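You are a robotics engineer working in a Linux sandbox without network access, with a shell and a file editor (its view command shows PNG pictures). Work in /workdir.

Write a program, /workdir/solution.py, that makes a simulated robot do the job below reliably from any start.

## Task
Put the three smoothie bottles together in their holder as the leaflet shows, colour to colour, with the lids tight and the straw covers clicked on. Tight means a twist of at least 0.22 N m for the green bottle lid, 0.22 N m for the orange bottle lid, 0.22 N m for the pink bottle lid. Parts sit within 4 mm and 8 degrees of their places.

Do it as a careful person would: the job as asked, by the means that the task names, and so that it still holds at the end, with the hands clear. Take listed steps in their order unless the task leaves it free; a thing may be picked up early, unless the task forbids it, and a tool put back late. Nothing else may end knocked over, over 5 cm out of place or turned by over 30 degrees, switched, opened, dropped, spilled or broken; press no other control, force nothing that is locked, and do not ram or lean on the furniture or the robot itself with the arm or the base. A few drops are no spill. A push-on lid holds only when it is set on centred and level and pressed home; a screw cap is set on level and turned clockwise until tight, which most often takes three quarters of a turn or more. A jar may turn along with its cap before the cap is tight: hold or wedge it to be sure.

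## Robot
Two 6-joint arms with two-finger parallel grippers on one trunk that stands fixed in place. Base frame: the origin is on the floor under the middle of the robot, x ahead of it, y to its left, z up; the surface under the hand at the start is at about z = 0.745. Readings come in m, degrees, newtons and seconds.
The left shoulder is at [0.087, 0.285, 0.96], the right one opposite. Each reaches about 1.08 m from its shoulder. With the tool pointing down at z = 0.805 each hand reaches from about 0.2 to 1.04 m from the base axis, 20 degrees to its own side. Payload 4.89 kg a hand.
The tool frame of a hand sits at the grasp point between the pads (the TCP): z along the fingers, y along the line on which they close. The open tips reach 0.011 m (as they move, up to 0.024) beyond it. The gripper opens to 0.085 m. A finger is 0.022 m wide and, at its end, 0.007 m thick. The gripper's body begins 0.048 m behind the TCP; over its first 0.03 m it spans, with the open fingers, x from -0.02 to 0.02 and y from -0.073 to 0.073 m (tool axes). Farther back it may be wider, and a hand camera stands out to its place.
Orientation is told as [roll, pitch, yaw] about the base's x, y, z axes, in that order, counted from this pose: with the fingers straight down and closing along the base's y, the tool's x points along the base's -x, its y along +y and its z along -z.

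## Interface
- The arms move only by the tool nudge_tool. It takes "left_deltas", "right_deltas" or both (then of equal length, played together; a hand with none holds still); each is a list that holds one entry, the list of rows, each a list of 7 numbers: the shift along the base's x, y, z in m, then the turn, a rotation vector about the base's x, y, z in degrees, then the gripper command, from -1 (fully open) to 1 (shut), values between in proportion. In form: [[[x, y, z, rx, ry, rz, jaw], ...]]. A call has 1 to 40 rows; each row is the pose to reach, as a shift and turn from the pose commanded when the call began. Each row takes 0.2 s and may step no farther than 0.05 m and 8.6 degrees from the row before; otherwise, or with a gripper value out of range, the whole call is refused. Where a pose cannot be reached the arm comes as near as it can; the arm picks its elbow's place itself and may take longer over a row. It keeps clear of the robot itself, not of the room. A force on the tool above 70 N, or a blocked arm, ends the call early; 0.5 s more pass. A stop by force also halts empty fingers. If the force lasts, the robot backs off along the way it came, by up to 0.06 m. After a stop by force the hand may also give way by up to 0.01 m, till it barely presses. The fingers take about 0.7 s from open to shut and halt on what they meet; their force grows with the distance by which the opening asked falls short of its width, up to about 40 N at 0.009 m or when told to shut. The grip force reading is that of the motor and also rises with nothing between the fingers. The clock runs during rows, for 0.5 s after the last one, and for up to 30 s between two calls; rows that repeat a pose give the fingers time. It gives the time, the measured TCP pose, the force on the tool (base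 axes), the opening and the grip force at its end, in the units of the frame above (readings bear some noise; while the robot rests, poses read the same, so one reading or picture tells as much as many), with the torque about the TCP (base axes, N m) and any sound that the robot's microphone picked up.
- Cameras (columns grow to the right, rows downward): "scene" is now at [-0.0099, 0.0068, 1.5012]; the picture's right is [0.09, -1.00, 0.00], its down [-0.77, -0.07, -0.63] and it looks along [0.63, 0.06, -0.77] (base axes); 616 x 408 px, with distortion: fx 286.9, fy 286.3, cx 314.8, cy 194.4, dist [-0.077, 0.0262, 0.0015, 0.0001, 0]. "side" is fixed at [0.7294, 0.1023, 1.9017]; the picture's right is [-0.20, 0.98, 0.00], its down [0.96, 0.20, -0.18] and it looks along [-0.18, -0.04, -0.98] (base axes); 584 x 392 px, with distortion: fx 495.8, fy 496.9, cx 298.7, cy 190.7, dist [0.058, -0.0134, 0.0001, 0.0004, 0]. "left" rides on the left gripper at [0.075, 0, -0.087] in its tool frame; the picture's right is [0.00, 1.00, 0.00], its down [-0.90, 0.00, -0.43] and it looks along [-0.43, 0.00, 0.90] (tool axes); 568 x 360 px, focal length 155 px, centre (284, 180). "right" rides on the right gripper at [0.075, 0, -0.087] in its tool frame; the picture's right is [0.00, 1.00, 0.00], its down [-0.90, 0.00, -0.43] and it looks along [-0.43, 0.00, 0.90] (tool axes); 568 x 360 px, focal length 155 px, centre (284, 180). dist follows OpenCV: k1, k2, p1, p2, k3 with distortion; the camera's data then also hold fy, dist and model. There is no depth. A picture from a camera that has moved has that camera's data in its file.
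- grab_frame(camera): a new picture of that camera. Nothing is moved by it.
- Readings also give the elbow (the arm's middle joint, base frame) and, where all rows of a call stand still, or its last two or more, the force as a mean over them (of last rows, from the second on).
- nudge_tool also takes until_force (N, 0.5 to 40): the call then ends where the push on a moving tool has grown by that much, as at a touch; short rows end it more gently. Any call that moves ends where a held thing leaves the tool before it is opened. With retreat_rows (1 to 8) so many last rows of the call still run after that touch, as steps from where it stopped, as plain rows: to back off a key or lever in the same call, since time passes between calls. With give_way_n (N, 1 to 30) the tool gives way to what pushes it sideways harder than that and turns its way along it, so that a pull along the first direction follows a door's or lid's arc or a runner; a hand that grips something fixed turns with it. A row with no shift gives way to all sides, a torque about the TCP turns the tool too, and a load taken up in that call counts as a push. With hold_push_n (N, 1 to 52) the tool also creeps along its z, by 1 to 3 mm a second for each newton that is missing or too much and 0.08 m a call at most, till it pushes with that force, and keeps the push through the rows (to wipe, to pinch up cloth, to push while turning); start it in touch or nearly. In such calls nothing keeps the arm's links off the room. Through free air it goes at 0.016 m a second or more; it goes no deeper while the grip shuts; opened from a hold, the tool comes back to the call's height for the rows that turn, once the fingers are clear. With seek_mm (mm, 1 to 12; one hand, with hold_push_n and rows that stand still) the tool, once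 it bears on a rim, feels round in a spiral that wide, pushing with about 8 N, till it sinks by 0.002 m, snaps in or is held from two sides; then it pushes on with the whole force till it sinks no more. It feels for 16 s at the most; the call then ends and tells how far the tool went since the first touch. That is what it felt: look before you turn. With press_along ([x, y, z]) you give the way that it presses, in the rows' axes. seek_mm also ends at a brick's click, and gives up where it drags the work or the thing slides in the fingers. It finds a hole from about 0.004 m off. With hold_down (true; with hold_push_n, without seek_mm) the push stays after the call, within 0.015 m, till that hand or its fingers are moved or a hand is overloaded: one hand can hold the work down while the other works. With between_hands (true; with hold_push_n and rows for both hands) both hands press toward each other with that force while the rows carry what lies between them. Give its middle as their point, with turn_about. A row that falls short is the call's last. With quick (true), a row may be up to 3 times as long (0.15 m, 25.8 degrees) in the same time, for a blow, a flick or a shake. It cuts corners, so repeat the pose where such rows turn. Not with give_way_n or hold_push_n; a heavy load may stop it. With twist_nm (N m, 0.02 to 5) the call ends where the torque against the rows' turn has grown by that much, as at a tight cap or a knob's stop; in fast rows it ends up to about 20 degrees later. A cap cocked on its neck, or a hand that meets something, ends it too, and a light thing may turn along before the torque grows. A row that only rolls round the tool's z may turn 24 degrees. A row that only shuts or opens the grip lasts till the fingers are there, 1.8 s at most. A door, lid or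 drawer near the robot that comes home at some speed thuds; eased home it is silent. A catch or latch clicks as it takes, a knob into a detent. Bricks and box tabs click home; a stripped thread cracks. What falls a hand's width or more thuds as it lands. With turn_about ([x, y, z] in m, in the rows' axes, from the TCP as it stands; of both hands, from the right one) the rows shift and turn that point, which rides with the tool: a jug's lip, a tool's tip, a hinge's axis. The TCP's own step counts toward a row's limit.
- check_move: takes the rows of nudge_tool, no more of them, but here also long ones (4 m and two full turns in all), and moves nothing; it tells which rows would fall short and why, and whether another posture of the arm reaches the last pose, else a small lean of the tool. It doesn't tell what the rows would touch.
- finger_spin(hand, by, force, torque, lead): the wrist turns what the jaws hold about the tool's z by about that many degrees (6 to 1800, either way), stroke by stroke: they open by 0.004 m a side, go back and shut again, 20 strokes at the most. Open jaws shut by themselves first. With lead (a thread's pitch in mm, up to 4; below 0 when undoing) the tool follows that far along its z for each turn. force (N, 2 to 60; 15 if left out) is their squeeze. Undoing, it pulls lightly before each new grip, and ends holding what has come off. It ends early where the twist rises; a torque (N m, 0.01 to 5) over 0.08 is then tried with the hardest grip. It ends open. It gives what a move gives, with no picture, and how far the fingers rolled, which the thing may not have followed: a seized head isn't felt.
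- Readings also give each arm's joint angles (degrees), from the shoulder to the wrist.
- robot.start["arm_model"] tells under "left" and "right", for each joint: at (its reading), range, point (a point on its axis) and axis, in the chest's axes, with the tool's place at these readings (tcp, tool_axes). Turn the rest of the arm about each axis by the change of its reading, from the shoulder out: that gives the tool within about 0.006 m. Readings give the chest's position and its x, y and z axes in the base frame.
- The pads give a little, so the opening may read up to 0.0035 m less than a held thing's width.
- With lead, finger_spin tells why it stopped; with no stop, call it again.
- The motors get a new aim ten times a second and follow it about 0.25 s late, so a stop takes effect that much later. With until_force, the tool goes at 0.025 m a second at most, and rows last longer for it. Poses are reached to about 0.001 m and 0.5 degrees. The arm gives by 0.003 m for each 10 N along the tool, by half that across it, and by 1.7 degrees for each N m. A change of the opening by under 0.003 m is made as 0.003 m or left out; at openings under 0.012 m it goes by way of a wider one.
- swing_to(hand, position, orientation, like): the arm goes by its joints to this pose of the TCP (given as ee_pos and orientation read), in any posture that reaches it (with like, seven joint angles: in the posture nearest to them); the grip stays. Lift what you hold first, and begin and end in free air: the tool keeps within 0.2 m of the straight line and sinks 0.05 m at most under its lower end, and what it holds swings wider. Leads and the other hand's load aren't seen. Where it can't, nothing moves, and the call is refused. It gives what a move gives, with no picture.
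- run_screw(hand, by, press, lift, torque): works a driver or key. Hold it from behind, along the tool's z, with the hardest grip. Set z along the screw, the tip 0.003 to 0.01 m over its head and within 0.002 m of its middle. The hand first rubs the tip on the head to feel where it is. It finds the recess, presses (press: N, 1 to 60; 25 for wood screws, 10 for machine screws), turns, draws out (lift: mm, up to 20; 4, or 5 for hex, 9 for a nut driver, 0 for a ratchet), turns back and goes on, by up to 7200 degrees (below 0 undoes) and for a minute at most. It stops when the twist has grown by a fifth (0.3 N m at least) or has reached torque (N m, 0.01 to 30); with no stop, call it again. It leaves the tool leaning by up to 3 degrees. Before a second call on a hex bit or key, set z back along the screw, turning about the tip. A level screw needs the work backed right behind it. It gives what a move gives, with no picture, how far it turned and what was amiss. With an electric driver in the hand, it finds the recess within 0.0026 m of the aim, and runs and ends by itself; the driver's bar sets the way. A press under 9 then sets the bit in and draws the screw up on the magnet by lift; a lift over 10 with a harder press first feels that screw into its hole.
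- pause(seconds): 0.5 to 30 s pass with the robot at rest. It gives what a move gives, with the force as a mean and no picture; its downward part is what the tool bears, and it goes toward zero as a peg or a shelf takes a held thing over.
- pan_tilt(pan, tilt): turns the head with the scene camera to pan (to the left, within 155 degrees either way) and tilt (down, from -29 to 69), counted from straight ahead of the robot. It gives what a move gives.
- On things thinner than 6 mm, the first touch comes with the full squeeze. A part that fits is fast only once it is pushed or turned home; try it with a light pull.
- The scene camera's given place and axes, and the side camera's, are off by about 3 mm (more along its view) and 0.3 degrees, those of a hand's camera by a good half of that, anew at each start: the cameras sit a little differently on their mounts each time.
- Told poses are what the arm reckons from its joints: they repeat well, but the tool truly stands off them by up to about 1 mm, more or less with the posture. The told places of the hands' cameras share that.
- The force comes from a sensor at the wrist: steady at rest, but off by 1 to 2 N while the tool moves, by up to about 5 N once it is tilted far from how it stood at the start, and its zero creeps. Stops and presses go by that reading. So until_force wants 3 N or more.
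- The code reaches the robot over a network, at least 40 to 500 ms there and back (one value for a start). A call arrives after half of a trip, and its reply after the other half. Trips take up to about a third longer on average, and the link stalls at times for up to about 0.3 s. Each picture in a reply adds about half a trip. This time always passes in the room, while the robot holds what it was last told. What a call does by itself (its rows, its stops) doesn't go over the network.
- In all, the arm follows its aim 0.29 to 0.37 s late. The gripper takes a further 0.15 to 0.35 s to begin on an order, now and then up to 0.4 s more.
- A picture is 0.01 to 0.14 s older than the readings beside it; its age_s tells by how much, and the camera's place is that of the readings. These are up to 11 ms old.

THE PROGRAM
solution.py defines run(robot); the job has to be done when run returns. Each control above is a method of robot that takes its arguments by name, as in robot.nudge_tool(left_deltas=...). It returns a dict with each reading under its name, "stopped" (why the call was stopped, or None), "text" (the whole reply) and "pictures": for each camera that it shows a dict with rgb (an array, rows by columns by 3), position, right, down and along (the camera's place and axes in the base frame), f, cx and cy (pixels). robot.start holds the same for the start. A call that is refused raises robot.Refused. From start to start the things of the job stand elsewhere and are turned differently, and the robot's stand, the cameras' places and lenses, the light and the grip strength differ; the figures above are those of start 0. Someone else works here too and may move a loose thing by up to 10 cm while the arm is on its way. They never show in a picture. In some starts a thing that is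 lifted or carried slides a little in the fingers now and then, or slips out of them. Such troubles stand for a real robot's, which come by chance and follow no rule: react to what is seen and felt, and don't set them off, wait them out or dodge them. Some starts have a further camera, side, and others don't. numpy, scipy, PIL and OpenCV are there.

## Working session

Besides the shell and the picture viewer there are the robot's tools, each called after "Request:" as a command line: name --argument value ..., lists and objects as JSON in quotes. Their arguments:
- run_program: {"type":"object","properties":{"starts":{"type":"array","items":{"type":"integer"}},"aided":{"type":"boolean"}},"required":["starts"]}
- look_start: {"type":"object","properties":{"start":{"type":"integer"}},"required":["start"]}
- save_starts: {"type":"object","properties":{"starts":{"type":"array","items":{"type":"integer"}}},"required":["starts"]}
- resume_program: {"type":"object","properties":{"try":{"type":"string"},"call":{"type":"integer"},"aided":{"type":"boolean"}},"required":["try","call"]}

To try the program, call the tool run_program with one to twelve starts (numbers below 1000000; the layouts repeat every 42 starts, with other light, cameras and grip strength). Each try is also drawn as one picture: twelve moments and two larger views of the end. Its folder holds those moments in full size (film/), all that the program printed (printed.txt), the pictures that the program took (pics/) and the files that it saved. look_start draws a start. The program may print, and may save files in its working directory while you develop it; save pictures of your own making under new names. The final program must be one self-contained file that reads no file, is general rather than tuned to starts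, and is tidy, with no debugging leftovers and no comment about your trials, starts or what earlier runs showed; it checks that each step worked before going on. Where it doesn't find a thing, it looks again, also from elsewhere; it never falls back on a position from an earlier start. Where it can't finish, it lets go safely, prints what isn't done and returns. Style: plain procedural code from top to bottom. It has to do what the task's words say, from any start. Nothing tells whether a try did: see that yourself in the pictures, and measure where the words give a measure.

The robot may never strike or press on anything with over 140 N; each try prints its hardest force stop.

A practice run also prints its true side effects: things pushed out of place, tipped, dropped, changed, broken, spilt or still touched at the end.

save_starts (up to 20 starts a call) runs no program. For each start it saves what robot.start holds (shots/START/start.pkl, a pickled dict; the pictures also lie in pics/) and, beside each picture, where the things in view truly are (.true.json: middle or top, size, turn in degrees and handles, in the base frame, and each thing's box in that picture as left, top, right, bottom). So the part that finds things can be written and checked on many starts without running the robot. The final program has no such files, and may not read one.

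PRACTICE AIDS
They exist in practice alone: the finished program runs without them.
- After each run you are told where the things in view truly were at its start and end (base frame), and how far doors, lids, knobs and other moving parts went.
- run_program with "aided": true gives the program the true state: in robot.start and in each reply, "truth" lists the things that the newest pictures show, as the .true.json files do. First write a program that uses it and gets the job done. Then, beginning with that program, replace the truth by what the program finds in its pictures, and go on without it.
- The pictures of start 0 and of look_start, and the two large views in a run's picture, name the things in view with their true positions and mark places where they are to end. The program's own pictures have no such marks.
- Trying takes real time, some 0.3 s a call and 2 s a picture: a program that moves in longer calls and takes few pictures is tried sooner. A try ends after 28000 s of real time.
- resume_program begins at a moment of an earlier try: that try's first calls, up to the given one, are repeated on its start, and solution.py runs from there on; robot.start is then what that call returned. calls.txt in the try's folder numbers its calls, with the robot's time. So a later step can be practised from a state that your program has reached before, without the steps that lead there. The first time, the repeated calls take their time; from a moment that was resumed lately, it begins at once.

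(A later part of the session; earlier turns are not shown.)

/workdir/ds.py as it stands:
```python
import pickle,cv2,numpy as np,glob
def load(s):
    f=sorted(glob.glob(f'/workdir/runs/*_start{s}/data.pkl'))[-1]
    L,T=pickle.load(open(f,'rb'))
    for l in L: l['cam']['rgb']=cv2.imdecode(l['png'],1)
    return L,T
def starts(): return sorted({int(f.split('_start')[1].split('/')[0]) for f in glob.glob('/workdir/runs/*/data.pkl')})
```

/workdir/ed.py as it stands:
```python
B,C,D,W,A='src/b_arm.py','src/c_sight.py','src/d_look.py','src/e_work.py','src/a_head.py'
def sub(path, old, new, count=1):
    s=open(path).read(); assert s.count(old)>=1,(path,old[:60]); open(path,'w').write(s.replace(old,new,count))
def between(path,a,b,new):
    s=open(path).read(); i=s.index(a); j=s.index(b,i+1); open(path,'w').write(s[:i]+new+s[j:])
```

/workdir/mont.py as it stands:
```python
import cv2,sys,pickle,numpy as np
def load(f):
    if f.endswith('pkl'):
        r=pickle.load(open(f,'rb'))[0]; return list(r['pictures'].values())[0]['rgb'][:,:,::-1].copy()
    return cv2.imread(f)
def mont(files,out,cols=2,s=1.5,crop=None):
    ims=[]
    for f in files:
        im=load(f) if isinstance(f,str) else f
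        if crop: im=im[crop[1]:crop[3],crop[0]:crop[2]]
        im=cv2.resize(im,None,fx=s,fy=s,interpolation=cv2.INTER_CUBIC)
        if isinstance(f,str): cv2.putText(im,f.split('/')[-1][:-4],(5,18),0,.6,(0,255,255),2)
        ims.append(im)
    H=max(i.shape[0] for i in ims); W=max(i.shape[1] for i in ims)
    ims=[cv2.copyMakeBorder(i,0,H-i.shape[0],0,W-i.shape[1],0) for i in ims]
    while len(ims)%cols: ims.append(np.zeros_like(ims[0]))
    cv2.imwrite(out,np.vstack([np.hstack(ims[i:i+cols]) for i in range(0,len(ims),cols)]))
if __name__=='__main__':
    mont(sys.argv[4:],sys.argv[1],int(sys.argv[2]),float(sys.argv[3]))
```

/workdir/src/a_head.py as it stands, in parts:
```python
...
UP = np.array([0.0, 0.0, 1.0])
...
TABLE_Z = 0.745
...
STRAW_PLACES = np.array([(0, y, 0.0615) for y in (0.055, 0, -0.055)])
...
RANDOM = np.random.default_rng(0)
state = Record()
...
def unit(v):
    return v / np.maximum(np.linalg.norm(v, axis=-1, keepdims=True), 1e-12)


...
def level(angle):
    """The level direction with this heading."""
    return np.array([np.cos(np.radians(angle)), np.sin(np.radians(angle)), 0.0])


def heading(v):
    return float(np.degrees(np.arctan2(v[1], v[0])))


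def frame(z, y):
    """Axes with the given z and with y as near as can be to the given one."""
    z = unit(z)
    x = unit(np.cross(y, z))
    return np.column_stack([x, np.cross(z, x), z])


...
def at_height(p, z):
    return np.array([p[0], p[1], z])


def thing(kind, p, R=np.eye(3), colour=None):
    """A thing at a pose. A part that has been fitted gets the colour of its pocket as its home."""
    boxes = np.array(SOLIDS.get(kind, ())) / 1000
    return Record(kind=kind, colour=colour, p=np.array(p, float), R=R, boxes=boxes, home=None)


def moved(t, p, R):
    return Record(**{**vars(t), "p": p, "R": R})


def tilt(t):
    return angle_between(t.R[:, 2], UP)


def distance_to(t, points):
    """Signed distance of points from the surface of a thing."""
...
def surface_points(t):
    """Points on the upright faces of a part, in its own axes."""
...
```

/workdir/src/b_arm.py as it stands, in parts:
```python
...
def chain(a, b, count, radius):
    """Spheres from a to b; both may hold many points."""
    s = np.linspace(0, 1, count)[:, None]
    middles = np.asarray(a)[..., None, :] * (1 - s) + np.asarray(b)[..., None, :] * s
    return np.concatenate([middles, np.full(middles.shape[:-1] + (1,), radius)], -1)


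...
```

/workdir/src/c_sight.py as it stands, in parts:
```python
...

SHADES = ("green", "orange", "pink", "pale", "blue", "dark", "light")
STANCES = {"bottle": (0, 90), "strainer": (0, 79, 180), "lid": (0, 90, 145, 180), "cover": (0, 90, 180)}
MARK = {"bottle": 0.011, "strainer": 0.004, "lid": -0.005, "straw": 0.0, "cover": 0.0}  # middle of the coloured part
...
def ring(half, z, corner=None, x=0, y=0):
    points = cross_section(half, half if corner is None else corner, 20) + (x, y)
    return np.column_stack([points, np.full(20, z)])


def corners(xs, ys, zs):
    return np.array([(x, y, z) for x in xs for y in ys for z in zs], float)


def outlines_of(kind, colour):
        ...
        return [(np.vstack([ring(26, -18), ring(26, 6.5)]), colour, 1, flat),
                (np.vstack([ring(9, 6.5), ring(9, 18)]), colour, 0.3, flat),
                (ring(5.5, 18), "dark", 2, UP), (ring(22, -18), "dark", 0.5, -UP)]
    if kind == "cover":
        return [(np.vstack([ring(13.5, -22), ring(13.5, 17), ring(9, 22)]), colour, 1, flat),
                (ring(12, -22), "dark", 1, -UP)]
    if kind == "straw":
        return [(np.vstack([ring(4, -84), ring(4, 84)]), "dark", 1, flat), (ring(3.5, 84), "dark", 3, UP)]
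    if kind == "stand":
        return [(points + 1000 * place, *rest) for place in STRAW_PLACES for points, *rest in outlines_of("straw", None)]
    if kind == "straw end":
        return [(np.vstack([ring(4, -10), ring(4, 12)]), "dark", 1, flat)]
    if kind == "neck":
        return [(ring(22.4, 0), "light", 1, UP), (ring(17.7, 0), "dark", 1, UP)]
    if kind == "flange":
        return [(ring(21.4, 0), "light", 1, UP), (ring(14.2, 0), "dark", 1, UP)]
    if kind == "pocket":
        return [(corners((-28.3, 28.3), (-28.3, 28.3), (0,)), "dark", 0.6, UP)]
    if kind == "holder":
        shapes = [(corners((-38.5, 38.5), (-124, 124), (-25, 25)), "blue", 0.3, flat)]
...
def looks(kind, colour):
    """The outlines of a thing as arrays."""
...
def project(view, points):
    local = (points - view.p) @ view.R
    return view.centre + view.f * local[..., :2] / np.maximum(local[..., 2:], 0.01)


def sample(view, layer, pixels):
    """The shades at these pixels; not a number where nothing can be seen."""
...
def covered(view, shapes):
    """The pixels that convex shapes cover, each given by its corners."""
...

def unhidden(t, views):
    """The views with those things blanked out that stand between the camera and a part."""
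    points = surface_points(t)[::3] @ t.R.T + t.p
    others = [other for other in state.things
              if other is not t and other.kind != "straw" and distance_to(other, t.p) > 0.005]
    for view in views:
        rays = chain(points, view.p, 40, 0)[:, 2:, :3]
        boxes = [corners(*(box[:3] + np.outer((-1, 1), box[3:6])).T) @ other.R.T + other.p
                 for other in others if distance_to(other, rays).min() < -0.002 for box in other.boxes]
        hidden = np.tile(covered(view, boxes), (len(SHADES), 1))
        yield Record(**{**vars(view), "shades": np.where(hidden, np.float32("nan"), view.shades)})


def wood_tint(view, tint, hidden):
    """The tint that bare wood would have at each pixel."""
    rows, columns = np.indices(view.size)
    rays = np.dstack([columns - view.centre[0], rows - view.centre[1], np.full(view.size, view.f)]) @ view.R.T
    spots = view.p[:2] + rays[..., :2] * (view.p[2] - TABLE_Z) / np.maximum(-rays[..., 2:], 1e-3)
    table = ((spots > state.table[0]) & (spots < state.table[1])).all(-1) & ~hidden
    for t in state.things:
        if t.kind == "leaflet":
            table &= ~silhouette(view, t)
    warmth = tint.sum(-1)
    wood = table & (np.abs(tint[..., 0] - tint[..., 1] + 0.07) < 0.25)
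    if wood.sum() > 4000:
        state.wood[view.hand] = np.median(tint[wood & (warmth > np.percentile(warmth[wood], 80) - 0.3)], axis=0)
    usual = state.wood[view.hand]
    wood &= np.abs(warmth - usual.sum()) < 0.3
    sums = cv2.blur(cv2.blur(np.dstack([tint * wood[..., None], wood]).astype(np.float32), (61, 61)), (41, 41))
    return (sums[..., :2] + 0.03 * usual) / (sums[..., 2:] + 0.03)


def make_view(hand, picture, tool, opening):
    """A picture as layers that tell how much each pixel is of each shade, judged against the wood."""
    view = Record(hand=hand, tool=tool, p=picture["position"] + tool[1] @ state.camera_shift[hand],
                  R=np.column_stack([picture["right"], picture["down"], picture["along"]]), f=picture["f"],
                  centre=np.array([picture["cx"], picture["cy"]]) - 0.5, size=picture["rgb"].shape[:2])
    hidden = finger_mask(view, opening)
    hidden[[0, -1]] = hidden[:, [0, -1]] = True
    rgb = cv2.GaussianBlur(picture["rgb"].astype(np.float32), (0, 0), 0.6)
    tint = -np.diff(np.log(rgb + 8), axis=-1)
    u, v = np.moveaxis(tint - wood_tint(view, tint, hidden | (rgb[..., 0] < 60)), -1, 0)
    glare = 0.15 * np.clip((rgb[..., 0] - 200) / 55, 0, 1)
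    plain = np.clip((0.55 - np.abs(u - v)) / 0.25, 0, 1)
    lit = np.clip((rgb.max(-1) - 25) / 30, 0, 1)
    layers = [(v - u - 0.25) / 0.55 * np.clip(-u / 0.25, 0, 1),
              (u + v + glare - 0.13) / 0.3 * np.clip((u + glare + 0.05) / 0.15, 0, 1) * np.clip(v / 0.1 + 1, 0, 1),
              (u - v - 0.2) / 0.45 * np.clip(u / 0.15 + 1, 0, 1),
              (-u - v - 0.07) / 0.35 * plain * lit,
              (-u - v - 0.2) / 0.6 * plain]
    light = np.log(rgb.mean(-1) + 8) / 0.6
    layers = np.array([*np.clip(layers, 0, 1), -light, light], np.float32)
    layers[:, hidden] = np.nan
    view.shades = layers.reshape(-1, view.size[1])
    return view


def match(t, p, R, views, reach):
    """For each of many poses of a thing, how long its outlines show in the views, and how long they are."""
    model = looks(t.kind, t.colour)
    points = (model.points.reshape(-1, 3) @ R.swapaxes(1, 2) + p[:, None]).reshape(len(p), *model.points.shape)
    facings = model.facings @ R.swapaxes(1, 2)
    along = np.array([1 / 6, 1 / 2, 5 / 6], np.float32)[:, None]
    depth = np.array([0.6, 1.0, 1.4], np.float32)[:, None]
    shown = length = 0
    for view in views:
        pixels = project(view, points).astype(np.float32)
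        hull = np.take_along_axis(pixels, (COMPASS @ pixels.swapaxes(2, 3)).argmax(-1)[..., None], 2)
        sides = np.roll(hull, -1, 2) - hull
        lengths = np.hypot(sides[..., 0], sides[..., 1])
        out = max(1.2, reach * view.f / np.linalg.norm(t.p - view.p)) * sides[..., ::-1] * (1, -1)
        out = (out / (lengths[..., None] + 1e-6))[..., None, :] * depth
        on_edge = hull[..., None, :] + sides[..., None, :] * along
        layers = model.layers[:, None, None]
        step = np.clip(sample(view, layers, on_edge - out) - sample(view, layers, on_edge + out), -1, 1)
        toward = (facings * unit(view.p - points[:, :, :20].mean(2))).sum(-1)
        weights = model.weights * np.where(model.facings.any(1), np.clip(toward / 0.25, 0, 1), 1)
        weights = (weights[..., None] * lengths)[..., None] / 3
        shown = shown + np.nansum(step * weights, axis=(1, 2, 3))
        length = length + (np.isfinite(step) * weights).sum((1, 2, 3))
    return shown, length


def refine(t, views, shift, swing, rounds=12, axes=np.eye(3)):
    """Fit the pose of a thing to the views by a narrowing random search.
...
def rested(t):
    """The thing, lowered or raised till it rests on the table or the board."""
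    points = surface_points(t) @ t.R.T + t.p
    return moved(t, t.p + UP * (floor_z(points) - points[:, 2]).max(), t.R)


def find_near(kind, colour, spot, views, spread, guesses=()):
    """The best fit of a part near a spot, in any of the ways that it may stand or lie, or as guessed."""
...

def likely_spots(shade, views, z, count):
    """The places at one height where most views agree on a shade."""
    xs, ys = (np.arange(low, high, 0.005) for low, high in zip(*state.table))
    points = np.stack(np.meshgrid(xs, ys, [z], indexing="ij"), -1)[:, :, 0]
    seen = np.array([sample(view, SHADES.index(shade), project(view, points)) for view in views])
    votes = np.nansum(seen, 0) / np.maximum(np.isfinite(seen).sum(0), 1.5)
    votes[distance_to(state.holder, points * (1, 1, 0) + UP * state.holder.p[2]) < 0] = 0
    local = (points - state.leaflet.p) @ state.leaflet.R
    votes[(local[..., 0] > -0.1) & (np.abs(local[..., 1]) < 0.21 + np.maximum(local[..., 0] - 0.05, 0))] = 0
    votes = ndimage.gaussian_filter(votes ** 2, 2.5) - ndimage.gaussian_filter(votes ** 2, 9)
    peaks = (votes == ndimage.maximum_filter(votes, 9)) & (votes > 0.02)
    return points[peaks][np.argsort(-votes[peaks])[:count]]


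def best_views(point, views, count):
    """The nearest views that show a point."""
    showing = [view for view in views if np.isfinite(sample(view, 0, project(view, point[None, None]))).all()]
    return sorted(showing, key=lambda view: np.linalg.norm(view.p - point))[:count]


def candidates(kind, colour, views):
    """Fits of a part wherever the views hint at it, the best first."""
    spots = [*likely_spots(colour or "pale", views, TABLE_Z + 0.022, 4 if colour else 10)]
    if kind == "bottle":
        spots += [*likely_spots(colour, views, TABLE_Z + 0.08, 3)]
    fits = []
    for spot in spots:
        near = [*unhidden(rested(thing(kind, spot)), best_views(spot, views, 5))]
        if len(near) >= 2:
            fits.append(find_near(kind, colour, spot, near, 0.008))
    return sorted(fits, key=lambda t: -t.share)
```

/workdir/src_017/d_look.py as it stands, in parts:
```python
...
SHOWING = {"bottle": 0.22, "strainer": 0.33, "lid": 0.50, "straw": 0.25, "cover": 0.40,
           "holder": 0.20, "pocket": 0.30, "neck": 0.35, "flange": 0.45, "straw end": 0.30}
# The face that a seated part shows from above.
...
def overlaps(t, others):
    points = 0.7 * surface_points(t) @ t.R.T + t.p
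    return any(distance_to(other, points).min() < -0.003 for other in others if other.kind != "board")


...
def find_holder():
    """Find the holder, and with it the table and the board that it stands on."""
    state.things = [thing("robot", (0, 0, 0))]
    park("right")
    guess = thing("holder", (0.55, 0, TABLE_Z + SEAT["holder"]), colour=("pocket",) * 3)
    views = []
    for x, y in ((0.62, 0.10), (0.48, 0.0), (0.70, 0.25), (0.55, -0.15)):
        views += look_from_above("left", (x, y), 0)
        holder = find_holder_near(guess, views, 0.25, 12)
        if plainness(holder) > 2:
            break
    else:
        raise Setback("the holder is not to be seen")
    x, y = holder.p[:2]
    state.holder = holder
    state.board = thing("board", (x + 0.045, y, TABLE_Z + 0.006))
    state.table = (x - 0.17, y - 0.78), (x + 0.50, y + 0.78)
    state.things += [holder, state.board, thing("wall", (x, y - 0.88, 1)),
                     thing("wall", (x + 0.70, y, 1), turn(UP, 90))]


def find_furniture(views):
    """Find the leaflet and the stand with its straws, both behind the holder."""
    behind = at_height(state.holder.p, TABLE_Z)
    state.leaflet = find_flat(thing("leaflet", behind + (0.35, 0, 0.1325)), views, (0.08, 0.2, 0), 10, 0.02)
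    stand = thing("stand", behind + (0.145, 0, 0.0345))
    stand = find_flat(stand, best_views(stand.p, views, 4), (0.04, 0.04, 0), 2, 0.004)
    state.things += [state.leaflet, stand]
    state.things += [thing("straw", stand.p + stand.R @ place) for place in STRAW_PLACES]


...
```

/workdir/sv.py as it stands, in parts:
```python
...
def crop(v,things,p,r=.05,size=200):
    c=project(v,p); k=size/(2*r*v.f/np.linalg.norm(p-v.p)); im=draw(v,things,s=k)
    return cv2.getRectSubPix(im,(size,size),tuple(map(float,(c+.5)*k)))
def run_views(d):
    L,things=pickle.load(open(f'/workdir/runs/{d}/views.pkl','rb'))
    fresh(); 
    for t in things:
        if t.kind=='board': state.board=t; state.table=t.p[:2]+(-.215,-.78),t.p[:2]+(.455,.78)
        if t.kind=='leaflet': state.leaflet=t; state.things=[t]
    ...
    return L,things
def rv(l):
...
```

```bash
cd /workdir && cat t7.py; python - <<'E'
import pickle,numpy as np
L,_=pickle.load(open('runs/018_start74/views.pkl','rb'))
for l in L[:24]:
    T={t['name']:t for t in l['truth']}
    c=T.get('pink straw cover')
    print(l['call'],l['tag'][-2],l['hand'],l['pose'][0].round(2),c and (c['centre'],c['tilt'],c['yaw']))
E
```

```text
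# t7.py run call0 call1 : montage of views with truth
from sv import *
import sys
from mont import mont
L,things=run_views(sys.argv[1]); a,b=map(int,sys.argv[2:4]); key=sys.argv[4] if len(sys.argv)>4 else None
ims=[]
for l in L:
    if a<=l['call']<=b:
        v=rv(l); im=v.rgb[:,:,::-1].copy()
        if l['load'] is not None:
            t=l['load']; p,R=l['pose']; im=draw(v,[moved(t,p+R@t.p,R@t.R)])
        cv2.putText(im,f"{l['call']} {l['tag'][-2]}",(5,15),0,.5,(255,255,255),1); ims.append(im)
        if key and l['truth']:
            p,R=l['pose']
            print(l['call'],l['tag'][-2],[(np.round(t['centre'],3).tolist(),t['tilt'],(R.T@(t['centre']-p)*1000).round(0).tolist() if l['load'] is not None else '') for t in l['truth'] if key in t['name']])
mont(ims,'v/a.png',3,.85)
3 look_from_above left [0.62 0.1  1.1 ] ([0.713, -0.266, 0.77], 90, -47.0)
5 look_from_above left [0.51 0.42 1.1 ] ([0.713, -0.266, 0.77], 90, -47.0)
7 look_from_above left [0.68 0.42 1.1 ] ([0.713, -0.266, 0.77], 90, -47.0)
9 look_from_above left [0.68 0.14 1.1 ] ([0.713, -0.266, 0.77], 90, -47.0)
11 look_from_above left [0.51 0.14 1.1 ] ([0.713, -0.266, 0.77], 90, -47.0)
14 look_from_above right [ 0.51 -0.38  1.1 ] ([0.713, -0.266, 0.77], 90, -47.0)
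16 look_from_above right [ 0.68 -0.38  1.1 ] ([0.713, -0.266, 0.77], 90, -47.0)
18 look_from_above right [ 0.68 -0.1   1.1 ] ([0.713, -0.266, 0.77], 90, -47.0)
20 look_from_above right [ 0.51 -0.1   1.1 ] ([0.713, -0.266, 0.77], 90, -47.0)
22 calibrate right [ 0.51 -0.06  0.94] ([0.713, -0.266, 0.77], 90, -47.0)
25 calibrate right [0.51 0.09 0.95] ([0.713, -0.266, 0.77], 90, -47.0)
28 calibrate left [ 0.51 -0.06  0.95] ([0.713, -0.266, 0.77], 90, -47.0)
31 calibrate left [0.51 0.1  0.95] ([0.713, -0.266, 0.77], 90, -47.0)
33 views_round left [0.71 0.1  0.97] ([0.713, -0.266, 0.77], 90, -47.0)
35 views_round left [0.66 0.11 0.93] ([0.713, -0.266, 0.77], 90, -47.0)
37 views_round left [0.65 0.17 0.93] ([0.713, -0.266, 0.77], 90, -47.0)
39 views_round left [0.7  0.17 0.93] ([0.713, -0.266, 0.77], 90, -47.0)
41 grip left [0.67 0.14 0.89] ([0.713, -0.266, 0.77], 90, -47.0)
45 take left [0.67 0.14 0.84] ([0.907, -0.345, 0.759], 90, -24.0)
48 aim left [0.51 0.03 0.93] ([1.074, -0.42, 0.759], 90, 156.0)
50 lower_in left [0.51 0.11 0.92] ([1.074, -0.42, 0.759], 90, 156.0)
58 finish left [0.51 0.11 0.93] ([1.074, -0.42, 0.759], 90, 156.0)
60 views_round left [0.73 0.38 0.93] ([1.074, -0.42, 0.759], 90, 156.0)
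62 views_round left [0.68 0.38 0.93] ([1.074, -0.42, 0.759], 90, 156.0)
```

```bash
cd /workdir && cp -r src src_018 && cp solution.py solution_018.py && cat > t34.py <<'E'
from sv import *
from mont import mont
def steel(rgb):
    rgb = cv2.GaussianBlur(rgb.astype(np.float32), (0, 0), 0.6)
    grey = np.log(rgb[...,2]+8)-np.log(rgb[...,0]+8)
    light = np.log(rgb.mean(-1) + 8)
    k=cv2.getStructuringElement(cv2.MORPH_ELLIPSE,(11,11))
    a=cv2.morphologyEx(grey,cv2.MORPH_TOPHAT,k)/.4
    b=np.abs(light-cv2.medianBlur(cv2.medianBlur(light,5),5))/.3
    l8=np.clip(light*45,0,255).astype(np.uint8); c=np.abs(light-cv2.medianBlur(l8,15)/45)/.4
    return a,c
ims=[]
for d,sel in (('018_start81',lambda l:418<l['call']<434),('014_start14',lambda l:'overview' in l['tag'] and 'survey' not in l['tag'])):
    L,things=run_views(d)
    V=[l for l in L if sel(l)]
    for l in (V[3],V[6]):
        v=rv(l); ims.append(v.rgb[:,:,::-1].copy())
        for a in steel(v.rgb): ims.append((np.clip(np.dstack([a]*3),0,1)*255).astype(np.uint8))
mont(ims,'v/a.png',3,1)
E
python t34.py
```

```text
(no output)
```

View /workdir/v/a.png

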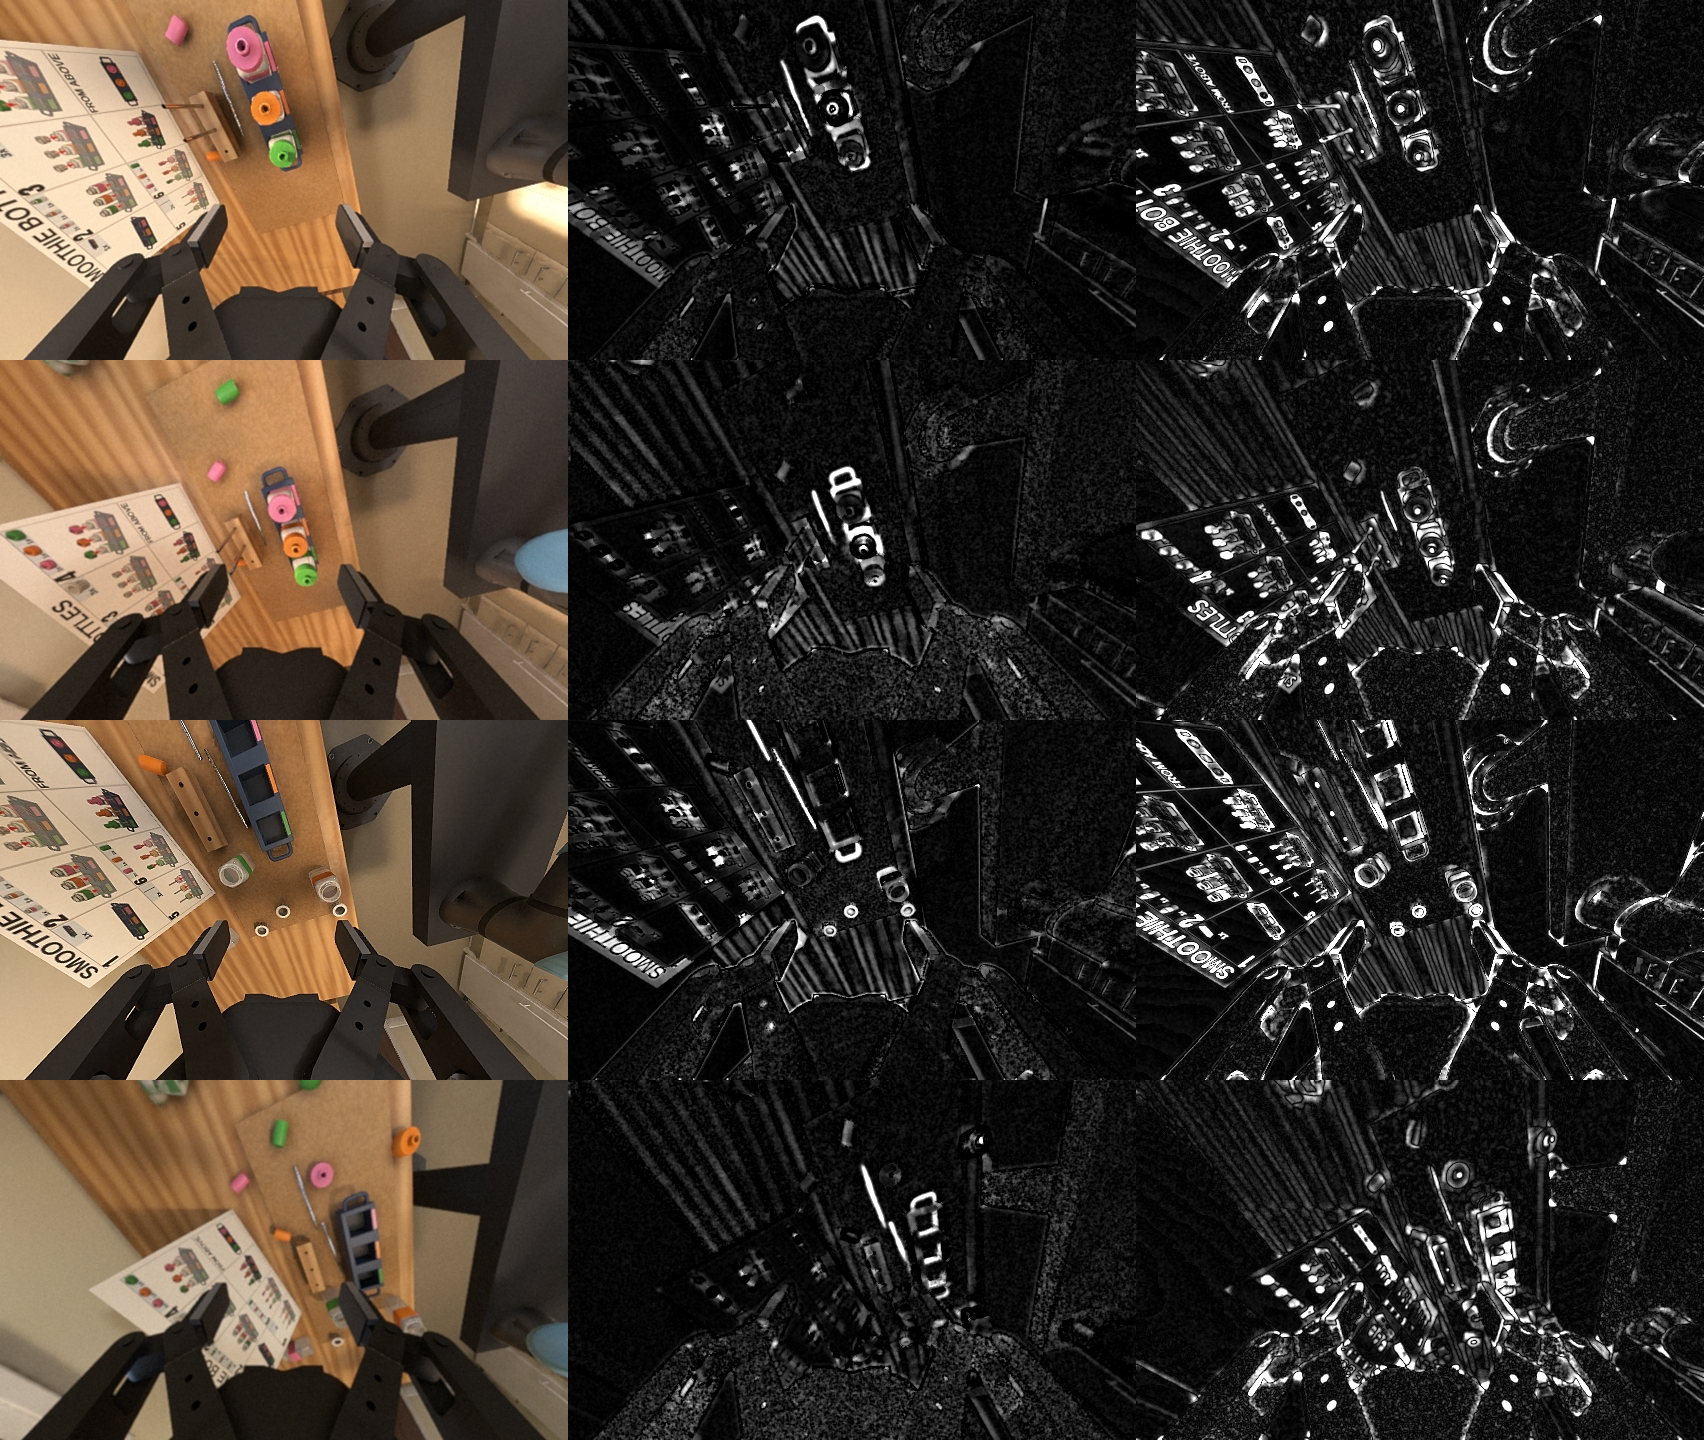

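```bash
cd /workdir && cat > t35.py <<'E'
# seated straw face: positives and negatives from any group of close views
from sv import *
import glob,collections
base=outlines_of
flat=np.zeros(3)
V={'e0':[(np.vstack([ring(4,-10),ring(4,12)]),'dark',1,flat)],
 'e1':[(np.vstack([ring(4,-10),ring(4,12)]),'dark',1,flat),(ring(3.5,12),'dark',3,UP)],
 'e2':[(ring(3.5,12),'dark',1,UP)],
 'e3':[(np.vstack([ring(4,-10),ring(4,12)]),'C',-1,flat)],
 'e4':[(np.vstack([ring(4,-4),ring(4,12)]),'C',-1,flat),(ring(3.5,12),'dark',1,UP)]}
def outlines_of(k,c):
    if k not in V: return base(k,c)
    return [(p,c if s=='C' else s,w,f) for p,s,w,f in V[k]]
_match=match
def match(t,p,R,views,reach):
    m=looks(t.kind,t.colour); w=m.weights.copy(); s,_=_match(t,p,R,views,reach); m.weights=np.abs(w); _,l=_match(t,p,R,views,reach); m.weights=w; return s,l
res=collections.defaultdict(list)
for d in sorted(glob.glob('runs/01[78]*'))[::1]:
    L,things=run_views(d[5:]); G=[]; g=[]
    for l in L:
        if l['tag'][-2]=='views_round' and (not g or l['call']-g[-1]['call']<=3): g.append(l)
        else:
            if len(g)>=3: G.append(g)
            g=[l] if l['tag'][-2]=='views_round' else []
    for g in G:
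        T=g[-1]['truth']; pt=np.mean([l['pose'][0] for l in g],0)
        for x in T:
            if 'lid' in x['name'] and abs(x['centre'][2]-.893)<.002 and np.linalg.norm((pt-x['centre'])[:2])<.03 and pt[2]>.96:
                if any('cover' in y['name'] and np.linalg.norm(np.subtract(y['centre'],x['centre']))<.04 for y in T): continue
                has=any('steel' in y['name'] and np.linalg.norm(np.subtract(y['centre'],x['centre']))<.05 for l in g for y in l['truth'])
                views=[rv(l) for l in g]; c=x['name'].split()[0]; row=[]
                for k in V:
                    t=thing(k,at_height(x['centre'],.922),colour=c); f=refine(t,views,(.003,.003,0),0); row.append('%.2f/%.0f'%(f.share,1000*np.linalg.norm(f.p-t.p)))
                f=refine(thing('straw',at_height(x['centre'],.85)),views,(.004,.004,.002),1.5); row.append('%.2f/%.0f'%(f.share,1000*(f.p[2]-.85)))
                if len(res[d,c,has])<2: print(d[5:],g[0]['call'],c,has,len(g),row,flush=True)
                res[d,c,has].append(row)
E
time python t35.py
```

```text
018_start74 593 pink True 4 ['0.06/2', '0.06/2', '0.06/2', '0.06/2', '0.06/2', '0.53/0']
018_start74 620 pink True 4 ['0.09/4', '0.09/4', '0.09/4', '0.09/4', '0.09/4', '0.52/0']
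real	0m3.779s
user	0m2.833s
sys	0m0.838s
```

```bash
cd /workdir && python - <<'E'
s=open('t35.py').read()
s=s.replace("res=collections","import sv; sv.outlines_of=outlines_of; sv.match=match\nres=collections")
s=s.replace("abs(x['centre'][2]-.893)<.002 and np.linalg.norm((pt-x['centre'])[:2])<.03 and pt[2]>.96","x['tilt']<2 and np.linalg.norm((pt-x['centre'])[:2])<.04 and (x['centre'][2]>.89 or n[0]%8==0 or n.__setitem__(0,n[0]+1))")
s=s.replace("at_height(x['centre'],.922)","x['centre']+.029*UP").replace("at_height(x['centre'],.85)","x['centre']-.043*UP").replace("f.p[2]-.85","f.p[2]-x['centre'][2]+.043")
s=s.replace("res=collections","n=[0]\nres=collections").replace("row=[]","row=[]; n[0]+=1").replace("01[78]*","01[578]*").replace("c,has,len(g)","c,has,x['centre'][2],len(g)")
open('t35.py','w').write(s)
E
time python t35.py | sort -k4,5
```

```text
015_start1 302 green False 0.763 4 ['0.29/2', '0.12/3', '0.04/6', '-0.03/1', '-0.03/2', '0.17/-4']
015_start6 382 pink False 0.763 4 ['0.29/1', '0.09/0', '0.22/14', '0.01/9', '0.08/14', '0.13/2']
015_start12 271 orange False 0.775 4 ['0.25/3', '0.12/3', '0.03/3', '-0.00/9', '-0.02/1', '0.15/-0']
015_start19 232 green False 0.775 4 ['0.28/4', '0.14/4', '0.04/5', '0.01/8', '0.09/16', '0.19/-2']
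017_start51 337 orange False 0.775 4 ['0.41/0', '0.13/0', '0.29/13', '-0.01/11', '0.11/13', '0.12/1']
017_start56 336 orange False 0.775 4 ['0.25/3', '0.13/1', '0.04/1', '-0.01/8', '0.09/15', '0.14/-1']
017_start63 225 green False 0.775 4 ['0.38/1', '0.19/1', '0.03/2', '0.01/8', '0.11/13', '0.20/-2']
017_start65 366 pink False 0.775 4 ['0.31/3', '0.17/3', '0.06/3', '-0.00/9', '-0.02/2', '0.17/1']
017_start68 361 orange False 0.775 4 ['0.27/3', '0.13/3', '0.04/4', '-0.02/6', '0.11/17', '0.15/-2']
018_start70 193 green False 0.775 4 ['0.30/3', '0.16/2', '0.07/4', '-0.00/7', '-0.03/5', '0.17/-3']
018_start72 259 orange False 0.775 4 ['0.37/2', '0.16/2', '0.01/4', '0.00/11', '0.02/17', '0.14/-2']
018_start75 413 pink False 0.775 4 ['0.26/4', '0.13/4', '0.06/2', '0.02/8', '-0.01/2', '0.17/0']
018_start79 336 pink False 0.775 4 ['0.25/3', '0.10/2', '0.31/15', '-0.01/10', '0.12/14', '0.12/0']
018_start74 593 pink True 0.893 4 ['0.63/2', '0.85/2', '1.00/2', '0.16/5', '0.45/2', '0.53/0']
018_start74 620 pink True 0.893 4 ['0.65/2', '0.85/2', '1.00/2', '0.19/5', '0.48/2', '0.52/0']
real	0m10.650s
user	0m9.989s
sys	0m0.617s
```

```bash
cd /workdir && python - <<'E'
exec(open('/workdir/ed.py').read())
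sub(C,'''        return [(np.vstack([ring(4, -10), ring(4, 12)]), "dark", 1, flat)]''','''        return [(np.vstack([ring(4, -10), ring(4, 12)]), "dark", 1, flat), (ring(3.5, 12), "dark", 3, UP)]''')
E
cat > t36.py <<'E'
from sv import *
import glob
one=[];four=[]
for d in sorted(glob.glob('runs/01[78]*')):
    L,things=run_views(d[5:]); log=open(d+'/log.txt').read().split('\n'); by={l['call']:l for l in L}
    for i,ln in enumerate(log):
        if 'at seat straw end' in ln:
            c=int(ln.split()[0]); n=int(ln.split()[6]); g=[l for l in L if l['call']<=c][-n:]
            col=[x.split()[5] for x in log[:i] if '> advance straw' in x][-1]
            lid=[x for l in g for x in l['truth'] if x['name']==col+' bottle lid']
            if not lid: continue
            t=thing('straw end',at_height(lid[0]['centre'],.922)); f=refine(t,[rv(l) for l in g],(.003,.003,0),0)
            (one if n==1 else four).append((round(f.share,2),round(1000*np.linalg.norm(f.p-t.p)),d[5:] if n>1 else ''))
print(sorted(one)[:25],len(one),max(x[1] for x in one)); print(sorted(four))
E
python t36.py | sed 's/np.float[0-9]*//g'
```

```text
[((0.59), 1, ''), ((0.62), 1, ''), ((0.64), 2, ''), ((0.65), 1, ''), ((0.65), 2, ''), ((0.67), 1, ''), ((0.67), 1, ''), ((0.67), 1, ''), ((0.68), 1, ''), ((0.69), 1, ''), ((0.69), 2, ''), ((0.7), 0, ''), ((0.7), 1, ''), ((0.71), 1, ''), ((0.72), 2, ''), ((0.73), 1, ''), ((0.73), 1, ''), ((0.73), 1, ''), ((0.73), 1, ''), ((0.74), 0, ''), ((0.74), 1, ''), ((0.74), 2, ''), ((0.75), 1, ''), ((0.75), 2, ''), ((0.75), 2, '')] 71 3
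[((0.15), 3, '018_start81'), ((0.6), 0, '018_start74'), ((0.62), 0, '017_start56'), ((0.63), 0, '018_start78'), ((0.67), 0, '018_start80')]
```

```bash
cd /workdir && python - <<'E'
exec(open('/workdir/ed.py').read())
sub(C,'"pale", "blue", "dark", "light")','"pale", "blue", "steel", "dark", "light")')
sub(C,'''    if kind == "stand":
''','''    if kind == "lying straw":
        return [(np.vstack([ring(4, -84), ring(4, 84)]), "steel", 1, flat)]
    if kind == "stand":
''')
sub(C,'''              (-u - v - 0.2) / 0.6 * plain]
''','''              (-u - v - 0.2) / 0.6 * plain,
              cv2.morphologyEx(-tint.sum(-1), cv2.MORPH_TOPHAT, cv2.getStructuringElement(cv2.MORPH_ELLIPSE, (13, 13))) / 0.4]
''')
sub(C,'''    model = looks(t.kind, t.colour)
    points = (model''','''    model = looks("lying straw" if t.kind == "straw" and tilt(t) > 35 else t.kind, t.colour)
    points = (model''')
between(C,"def unhidden(t, views):","def wood_tint",'''def blanked(view, things, above=0.0):
    """The view without these things, or without as much of them as lies above a height."""
    boxes = [corners(*(box[:3] + np.outer((-1, 1), box[3:6])).T) @ t.R.T + t.p for t in things for box in t.boxes]
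    hidden = covered(view, [np.maximum(box, (-np.inf, -np.inf, above)) for box in boxes if box[:, 2].max() > above])
    return Record(**{**vars(view), "shades": np.where(np.tile(hidden, (len(SHADES), 1)), np.nan, view.shades)})


def on_table():
    return [t for t in state.things if t.kind not in ("robot", "wall", "board", "straw")]


def unhidden(t, views):
    """The views with those things blanked out that hide a part, or whose edges could pass for a fallen straw."""
    points = surface_points(t)[::3] @ t.R.T + t.p
    others = [other for other in on_table() if other is not t and distance_to(other, t.p) > 0.005]
    for view in views:
        rays = chain(points, view.p, 40, 0)[:, 2:, :3]
        hiding = [other for other in others if distance_to(other, rays).min() < -0.002]
        yield blanked(view, on_table() if t.kind == "straw" and tilt(t) > 35 else hiding)


''')
between(C,"def likely_spots","def best_views",'''def votes_for(shade, views, heights, reach):
    """A grid of points round the holder at these heights, and how well the views agree on a shade at each."""
    low, high = np.clip([state.holder.p[:2] - reach, state.holder.p[:2] + reach], *state.table)
    points = np.stack(np.meshgrid(heights, *map(np.arange, low, high, (0.004, 0.004)), indexing="ij"), -1)[..., [1, 2, 0]]
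    votes = []
    for z, plane in zip(heights, points):
        clear = (blanked(view, on_table(), 0 if shade == "steel" else z) for view in views)
        seen = np.array([sample(view, SHADES.index(shade), project(view, plane)) for view in clear])
        votes.append(np.nansum(seen, 0) / np.maximum(np.isfinite(seen).sum(0), 2))
    return points, np.array(votes) ** 2


def likely_spots(shade, views, heights, count, reach=1):
    """The places where most views agree on a patch of a shade."""
    points, votes = votes_for(shade, views, TABLE_Z + np.array(heights), reach)
    votes = ndimage.gaussian_filter(votes, (0.5, 3, 3)) - ndimage.gaussian_filter(votes, (0.5, 11, 11))
    peaks = (votes == ndimage.maximum_filter(votes, (5, 11, 11))) & (votes > 0.02)
    return points[peaks][np.argsort(-votes[peaks])[:count]]


''')
s=open(C).read(); s=s[:s.index("def candidates")]+'''def candidates(kind, colour, views):
    """Fits of a part wherever the views hint at it on the table."""
    spots = [*likely_spots(colour or "pale", views, [0.022], 4 if colour else 10)]
    if kind == "bottle":
        spots += [*likely_spots(colour, views, [0.08], 3)]
    for spot in spots:
        near = [*unhidden(rested(thing(kind, spot)), best_views(spot, views, 5))]
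        if len(near) >= 2:
            yield find_near(kind, colour, spot, near, 0.008)


def perched_candidates(kind, colour, views):
    """Fits of a part in any pose, wherever the views hint at it on or against the other things."""
    for spot in likely_spots(colour or "pale", views, np.arange(0.025, 0.21, 0.01), 8, 0.3):
        t = thing(kind, spot, colour=colour)
        near = [*unhidden(t, best_views(spot, views, 5))]
        if len(near) >= 2:
            R = Rotation.from_quat(RANDOM.normal(size=(1000, 4))).as_matrix()
            p = spot + RANDOM.normal(size=(1000, 3)) * 0.007 - R[:, :, 2] * MARK[kind]
            shown, length = match(t, p, R, near, 0.008)
            fits = [refine(moved(t, p[i], R[i]), near, 0.006, 15) for i in np.argsort(0.15 * length - shown)[:5]]
            yield max(fits, key=lambda fit: fit.merit)


def straw_candidates(views):
    """Fits of a straw in the holes of the stand, and along the lines where the views agree on steel."""
    for place in STRAW_PLACES:
        t = thing("straw", state.stand.p + state.stand.R @ place)
        yield refine(t, best_views(t.p, views, 4), (0.002, 0.002, 0), 0)
    points, votes = votes_for("steel", views, TABLE_Z + np.arange(0.004, 0.18, 0.004), 0.6)
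    cells = np.column_stack(np.unravel_index(np.argsort(-votes, axis=None)[:1500], votes.shape))
    for _ in range(4):
        middles = RANDOM.choice(cells, 20000)
        ways = unit(RANDOM.choice(cells, 20000) - middles + RANDOM.normal(size=middles.shape))
        lines = middles[:, None] + ways[:, None] * np.arange(-20, 21, 2)[:, None]
        best = ndimage.map_coordinates(np.pad(votes, 1), lines.T + 1, order=1).sum(0).argmax()
        near = np.linalg.norm(cells[:, None] - lines[best], axis=-1).min(1) < 5
        cells = cells[~near] if (~near).sum() > 10 else cells
        axis = ways[best, [1, 2, 0]] * np.copysign(1, ways[best, 0])
        t = thing("straw", points[tuple(middles[best])], frame(axis, level(heading(axis) + 90)))
        yield refine(t, [*unhidden(t, best_views(t.p, views, 6))], (0.003, 0.003, 0.015), (2, 2, 0), axes=t.R)
'''
open(C,'w').write(s)
sub(D,'"flange": 0.45, "straw end": 0.30}','"flange": 0.45, "straw end": 0.45}')
sub(D,"(x + 0.50, y + 0.78)","(x + 0.62, y + 0.78)")
sub(D,".min() < -0.003 for other in others",".min() < -0.0045 for other in others")
sub(D,"    state.things += [state.leaflet, stand]\n","    state.stand = stand\n    state.things += [state.leaflet, stand]\n")
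E
cat > t37.py <<'E'
from sv import *
import sys
from mont import mont
ims=[]
for d,sel in [('018_start81',lambda l:418<l['call']<434)]+[(f'014_start{s}',lambda l:'overview' in l['tag'] and 'survey' not in l['tag']) for s in (5,9,14,22,27)]:
    L,things=run_views(d)
    if d[:3]=='018': things=pickle.loads(pickle.load(open(f'runs/{d}/states.pkl','rb'))[418])['things']
    state.things=things; state.stand=[t for t in things if t.kind=='stand'][0]; state.holder=[t for t in things if t.kind=='holder'][0]
    state.table=state.holder.p[:2]+(-.17,-.78),state.holder.p[:2]+(.62,.78)
    V=[l for l in L if sel(l)]; views=[rv(l) for l in V]
    T={tuple(x['centre']):x['tilt'] for l in V for x in l['truth'] if 'steel' in x['name']}
    t0=time.time(); F=list(straw_candidates(views)); print(d,len(V),T,'%.0fs'%(time.time()-t0))
    for f in F:
        c=min(T,key=lambda c:np.linalg.norm(c-f.p)); print('   ',f.p.round(3),round(tilt(f)),round(f.share,2),round(f.merit),'err',((f.p-c)@f.R*1000).round(0),T[c])
    for v in best_views(state.holder.p,views,3): ims.append(crop(v,[f for f in F if f.share>.2],state.holder.p+(.03,0,0),.25,480))
mont(ims,'v/a.png',3,1)
E
python t37.py
```

```text
018_start81 7 {(0.706, 0.074, 0.761): 90, (0.756, 0.121, 0.841): 0, (0.756, 0.066, 0.841): 0} 2s
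    [0.761 0.176 0.841] 0 0.17 7 err [ 5. 55.  0.] 0
    [0.756 0.12  0.841] 0 0.43 115 err [-0. -1.  0.] 0
    [0.756 0.066 0.841] 0 0.5 175 err [-0. -0.  0.] 0
    [0.705 0.055 0.758] 89 0.57 274 err [ 3.  1. 19.] 90
    [0.703 0.052 0.769] 85 0.52 252 err [-10.   2. -21.] 90
    [0.69  0.055 0.845] 28 0.12 -14 err [18. 64. 11.] 0
    [0.696 0.016 0.781] 47 0.29 71 err [25.  5. 57.] 90
014_start5 8 {(0.513, -0.15, 0.761): 90, (0.436, 0.03, 0.809): 58, (0.517, -0.07, 0.802): 60} 3s
    [0.607 0.019 0.841] 0 0.11 -17 err [90. 89. 39.] 60
    [ 0.605 -0.034  0.841] 0 0.16 3 err [88. 36. 39.] 60
    [ 0.603 -0.09   0.841] 0 0.25 50 err [ 86. -20.  39.] 60
    [ 0.506 -0.169  0.762] 88 0.57 135 err [-1. -1. 21.] 90
    [ 0.497 -0.218  0.788] 44 0.38 38 err [31. -7. 68.] 90
    [ 0.478 -0.21   0.832] 19 0.16 4 err [42.  7. 90.] 90
    [ 0.402 -0.006  0.843] 55 0.38 77 err [ 1. -1. 60.] 58
014_start9 8 {(0.502, 0.249, 0.761): 90, (0.522, 0.169, 0.792): 112, (0.417, 0.092, 0.822): 59} 3s
    [0.608 0.086 0.841] 0 0.17 9 err [ 86. -83.  49.] 112
    [0.605 0.023 0.841] 0 0.18 18 err [  83. -146.   49.] 112
    [ 0.608 -0.033  0.841] 0 0.27 63 err [  86. -202.   49.] 112
    [0.497 0.252 0.762] 89 0.71 334 err [-1.  1. -6.] 90
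    [0.53  0.173 0.806] 44 0.47 62 err [-16.   1.   4.] 112
    [0.533 0.216 0.833] 33 0.1 -22 err [-26. -47.  34.] 112
    [0.516 0.165 0.797] 65 0.74 123 err [-1. -0.  9.] 112
014_start14 8 {(0.613, -0.208, 0.761): 90, (0.58, -0.051, 0.761): 90, (0.244, -0.18, 0.004): 90} 3s
    [0.658 0.026 0.841] 0 0.12 -14 err [78. 77. 80.] 90
    [ 0.659 -0.03   0.841] 0 0.18 15 err [79. 21. 80.] 90
    [ 0.656 -0.085  0.841] 0 0.26 56 err [ 76. -34.  80.] 90
    [ 0.612 -0.209  0.763] 86 0.47 136 err [-2. -1.  1.] 90
    [ 0.602 -0.243  0.801] 37 0.38 40 err [ 6.  1. 54.] 90
    [ 0.581 -0.055  0.758] 89 0.56 277 err [3. 0. 4.] 90
    [ 0.602 -0.261  0.775] 25 0.11 -14 err [30. 36. 30.] 90
014_start22 8 {(0.444, 0.23, 0.761): 90, (0.44, 0.186, 0.845): 12, (0.492, -0.002, 0.761): 90} 3s
    [0.557 0.127 0.841] 0 0.16 5 err [117. -59.  -4.] 12
    [0.557 0.071 0.841] 0 0.2 29 err [65. 73. 80.] 90
    [0.557 0.015 0.841] 0 0.28 69 err [65. 17. 80.] 90
    [ 0.491 -0.002  0.76 ] 88 0.65 224 err [1. 1. 0.] 90
    [0.441 0.238 0.76 ] 90 0.5 111 err [1. 1. 9.] 90
    [ 0.678 -0.48   0.81 ] 17 0.35 35 err [-332.  388.  -66.] 90
    [ 0.525 -0.072  0.839] 17 0.11 -11 err [51.  2. 97.] 90
014_start27 8 {(0.496, -0.131, 0.811): 90, (0.588, -0.115, 0.84): 9, (0.229, -0.84, 0.004): 90} 3s
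    [ 0.604 -0.022  0.841] 0 0.11 -19 err [16. 93.  1.] 9
    [ 0.606 -0.079  0.841] 0 0.13 -12 err [18. 36.  1.] 9
    [ 0.605 -0.137  0.841] 0 0.14 -8 err [ 17. -22.   1.] 9
    [ 0.568 -0.123  0.813] 87 0.57 130 err [ 26.  -6. -22.] 9
    [ 0.562 -0.136  0.849] 31 0.16 5 err [ 14. -26.  18.] 9
    [ 0.539 -0.141  0.84 ] 37 0.23 23 err [-38.  36.   8.] 90
    [ 0.518 -0.173  0.849] 52 0.18 3 err [-4. 21. 57.] 90
```

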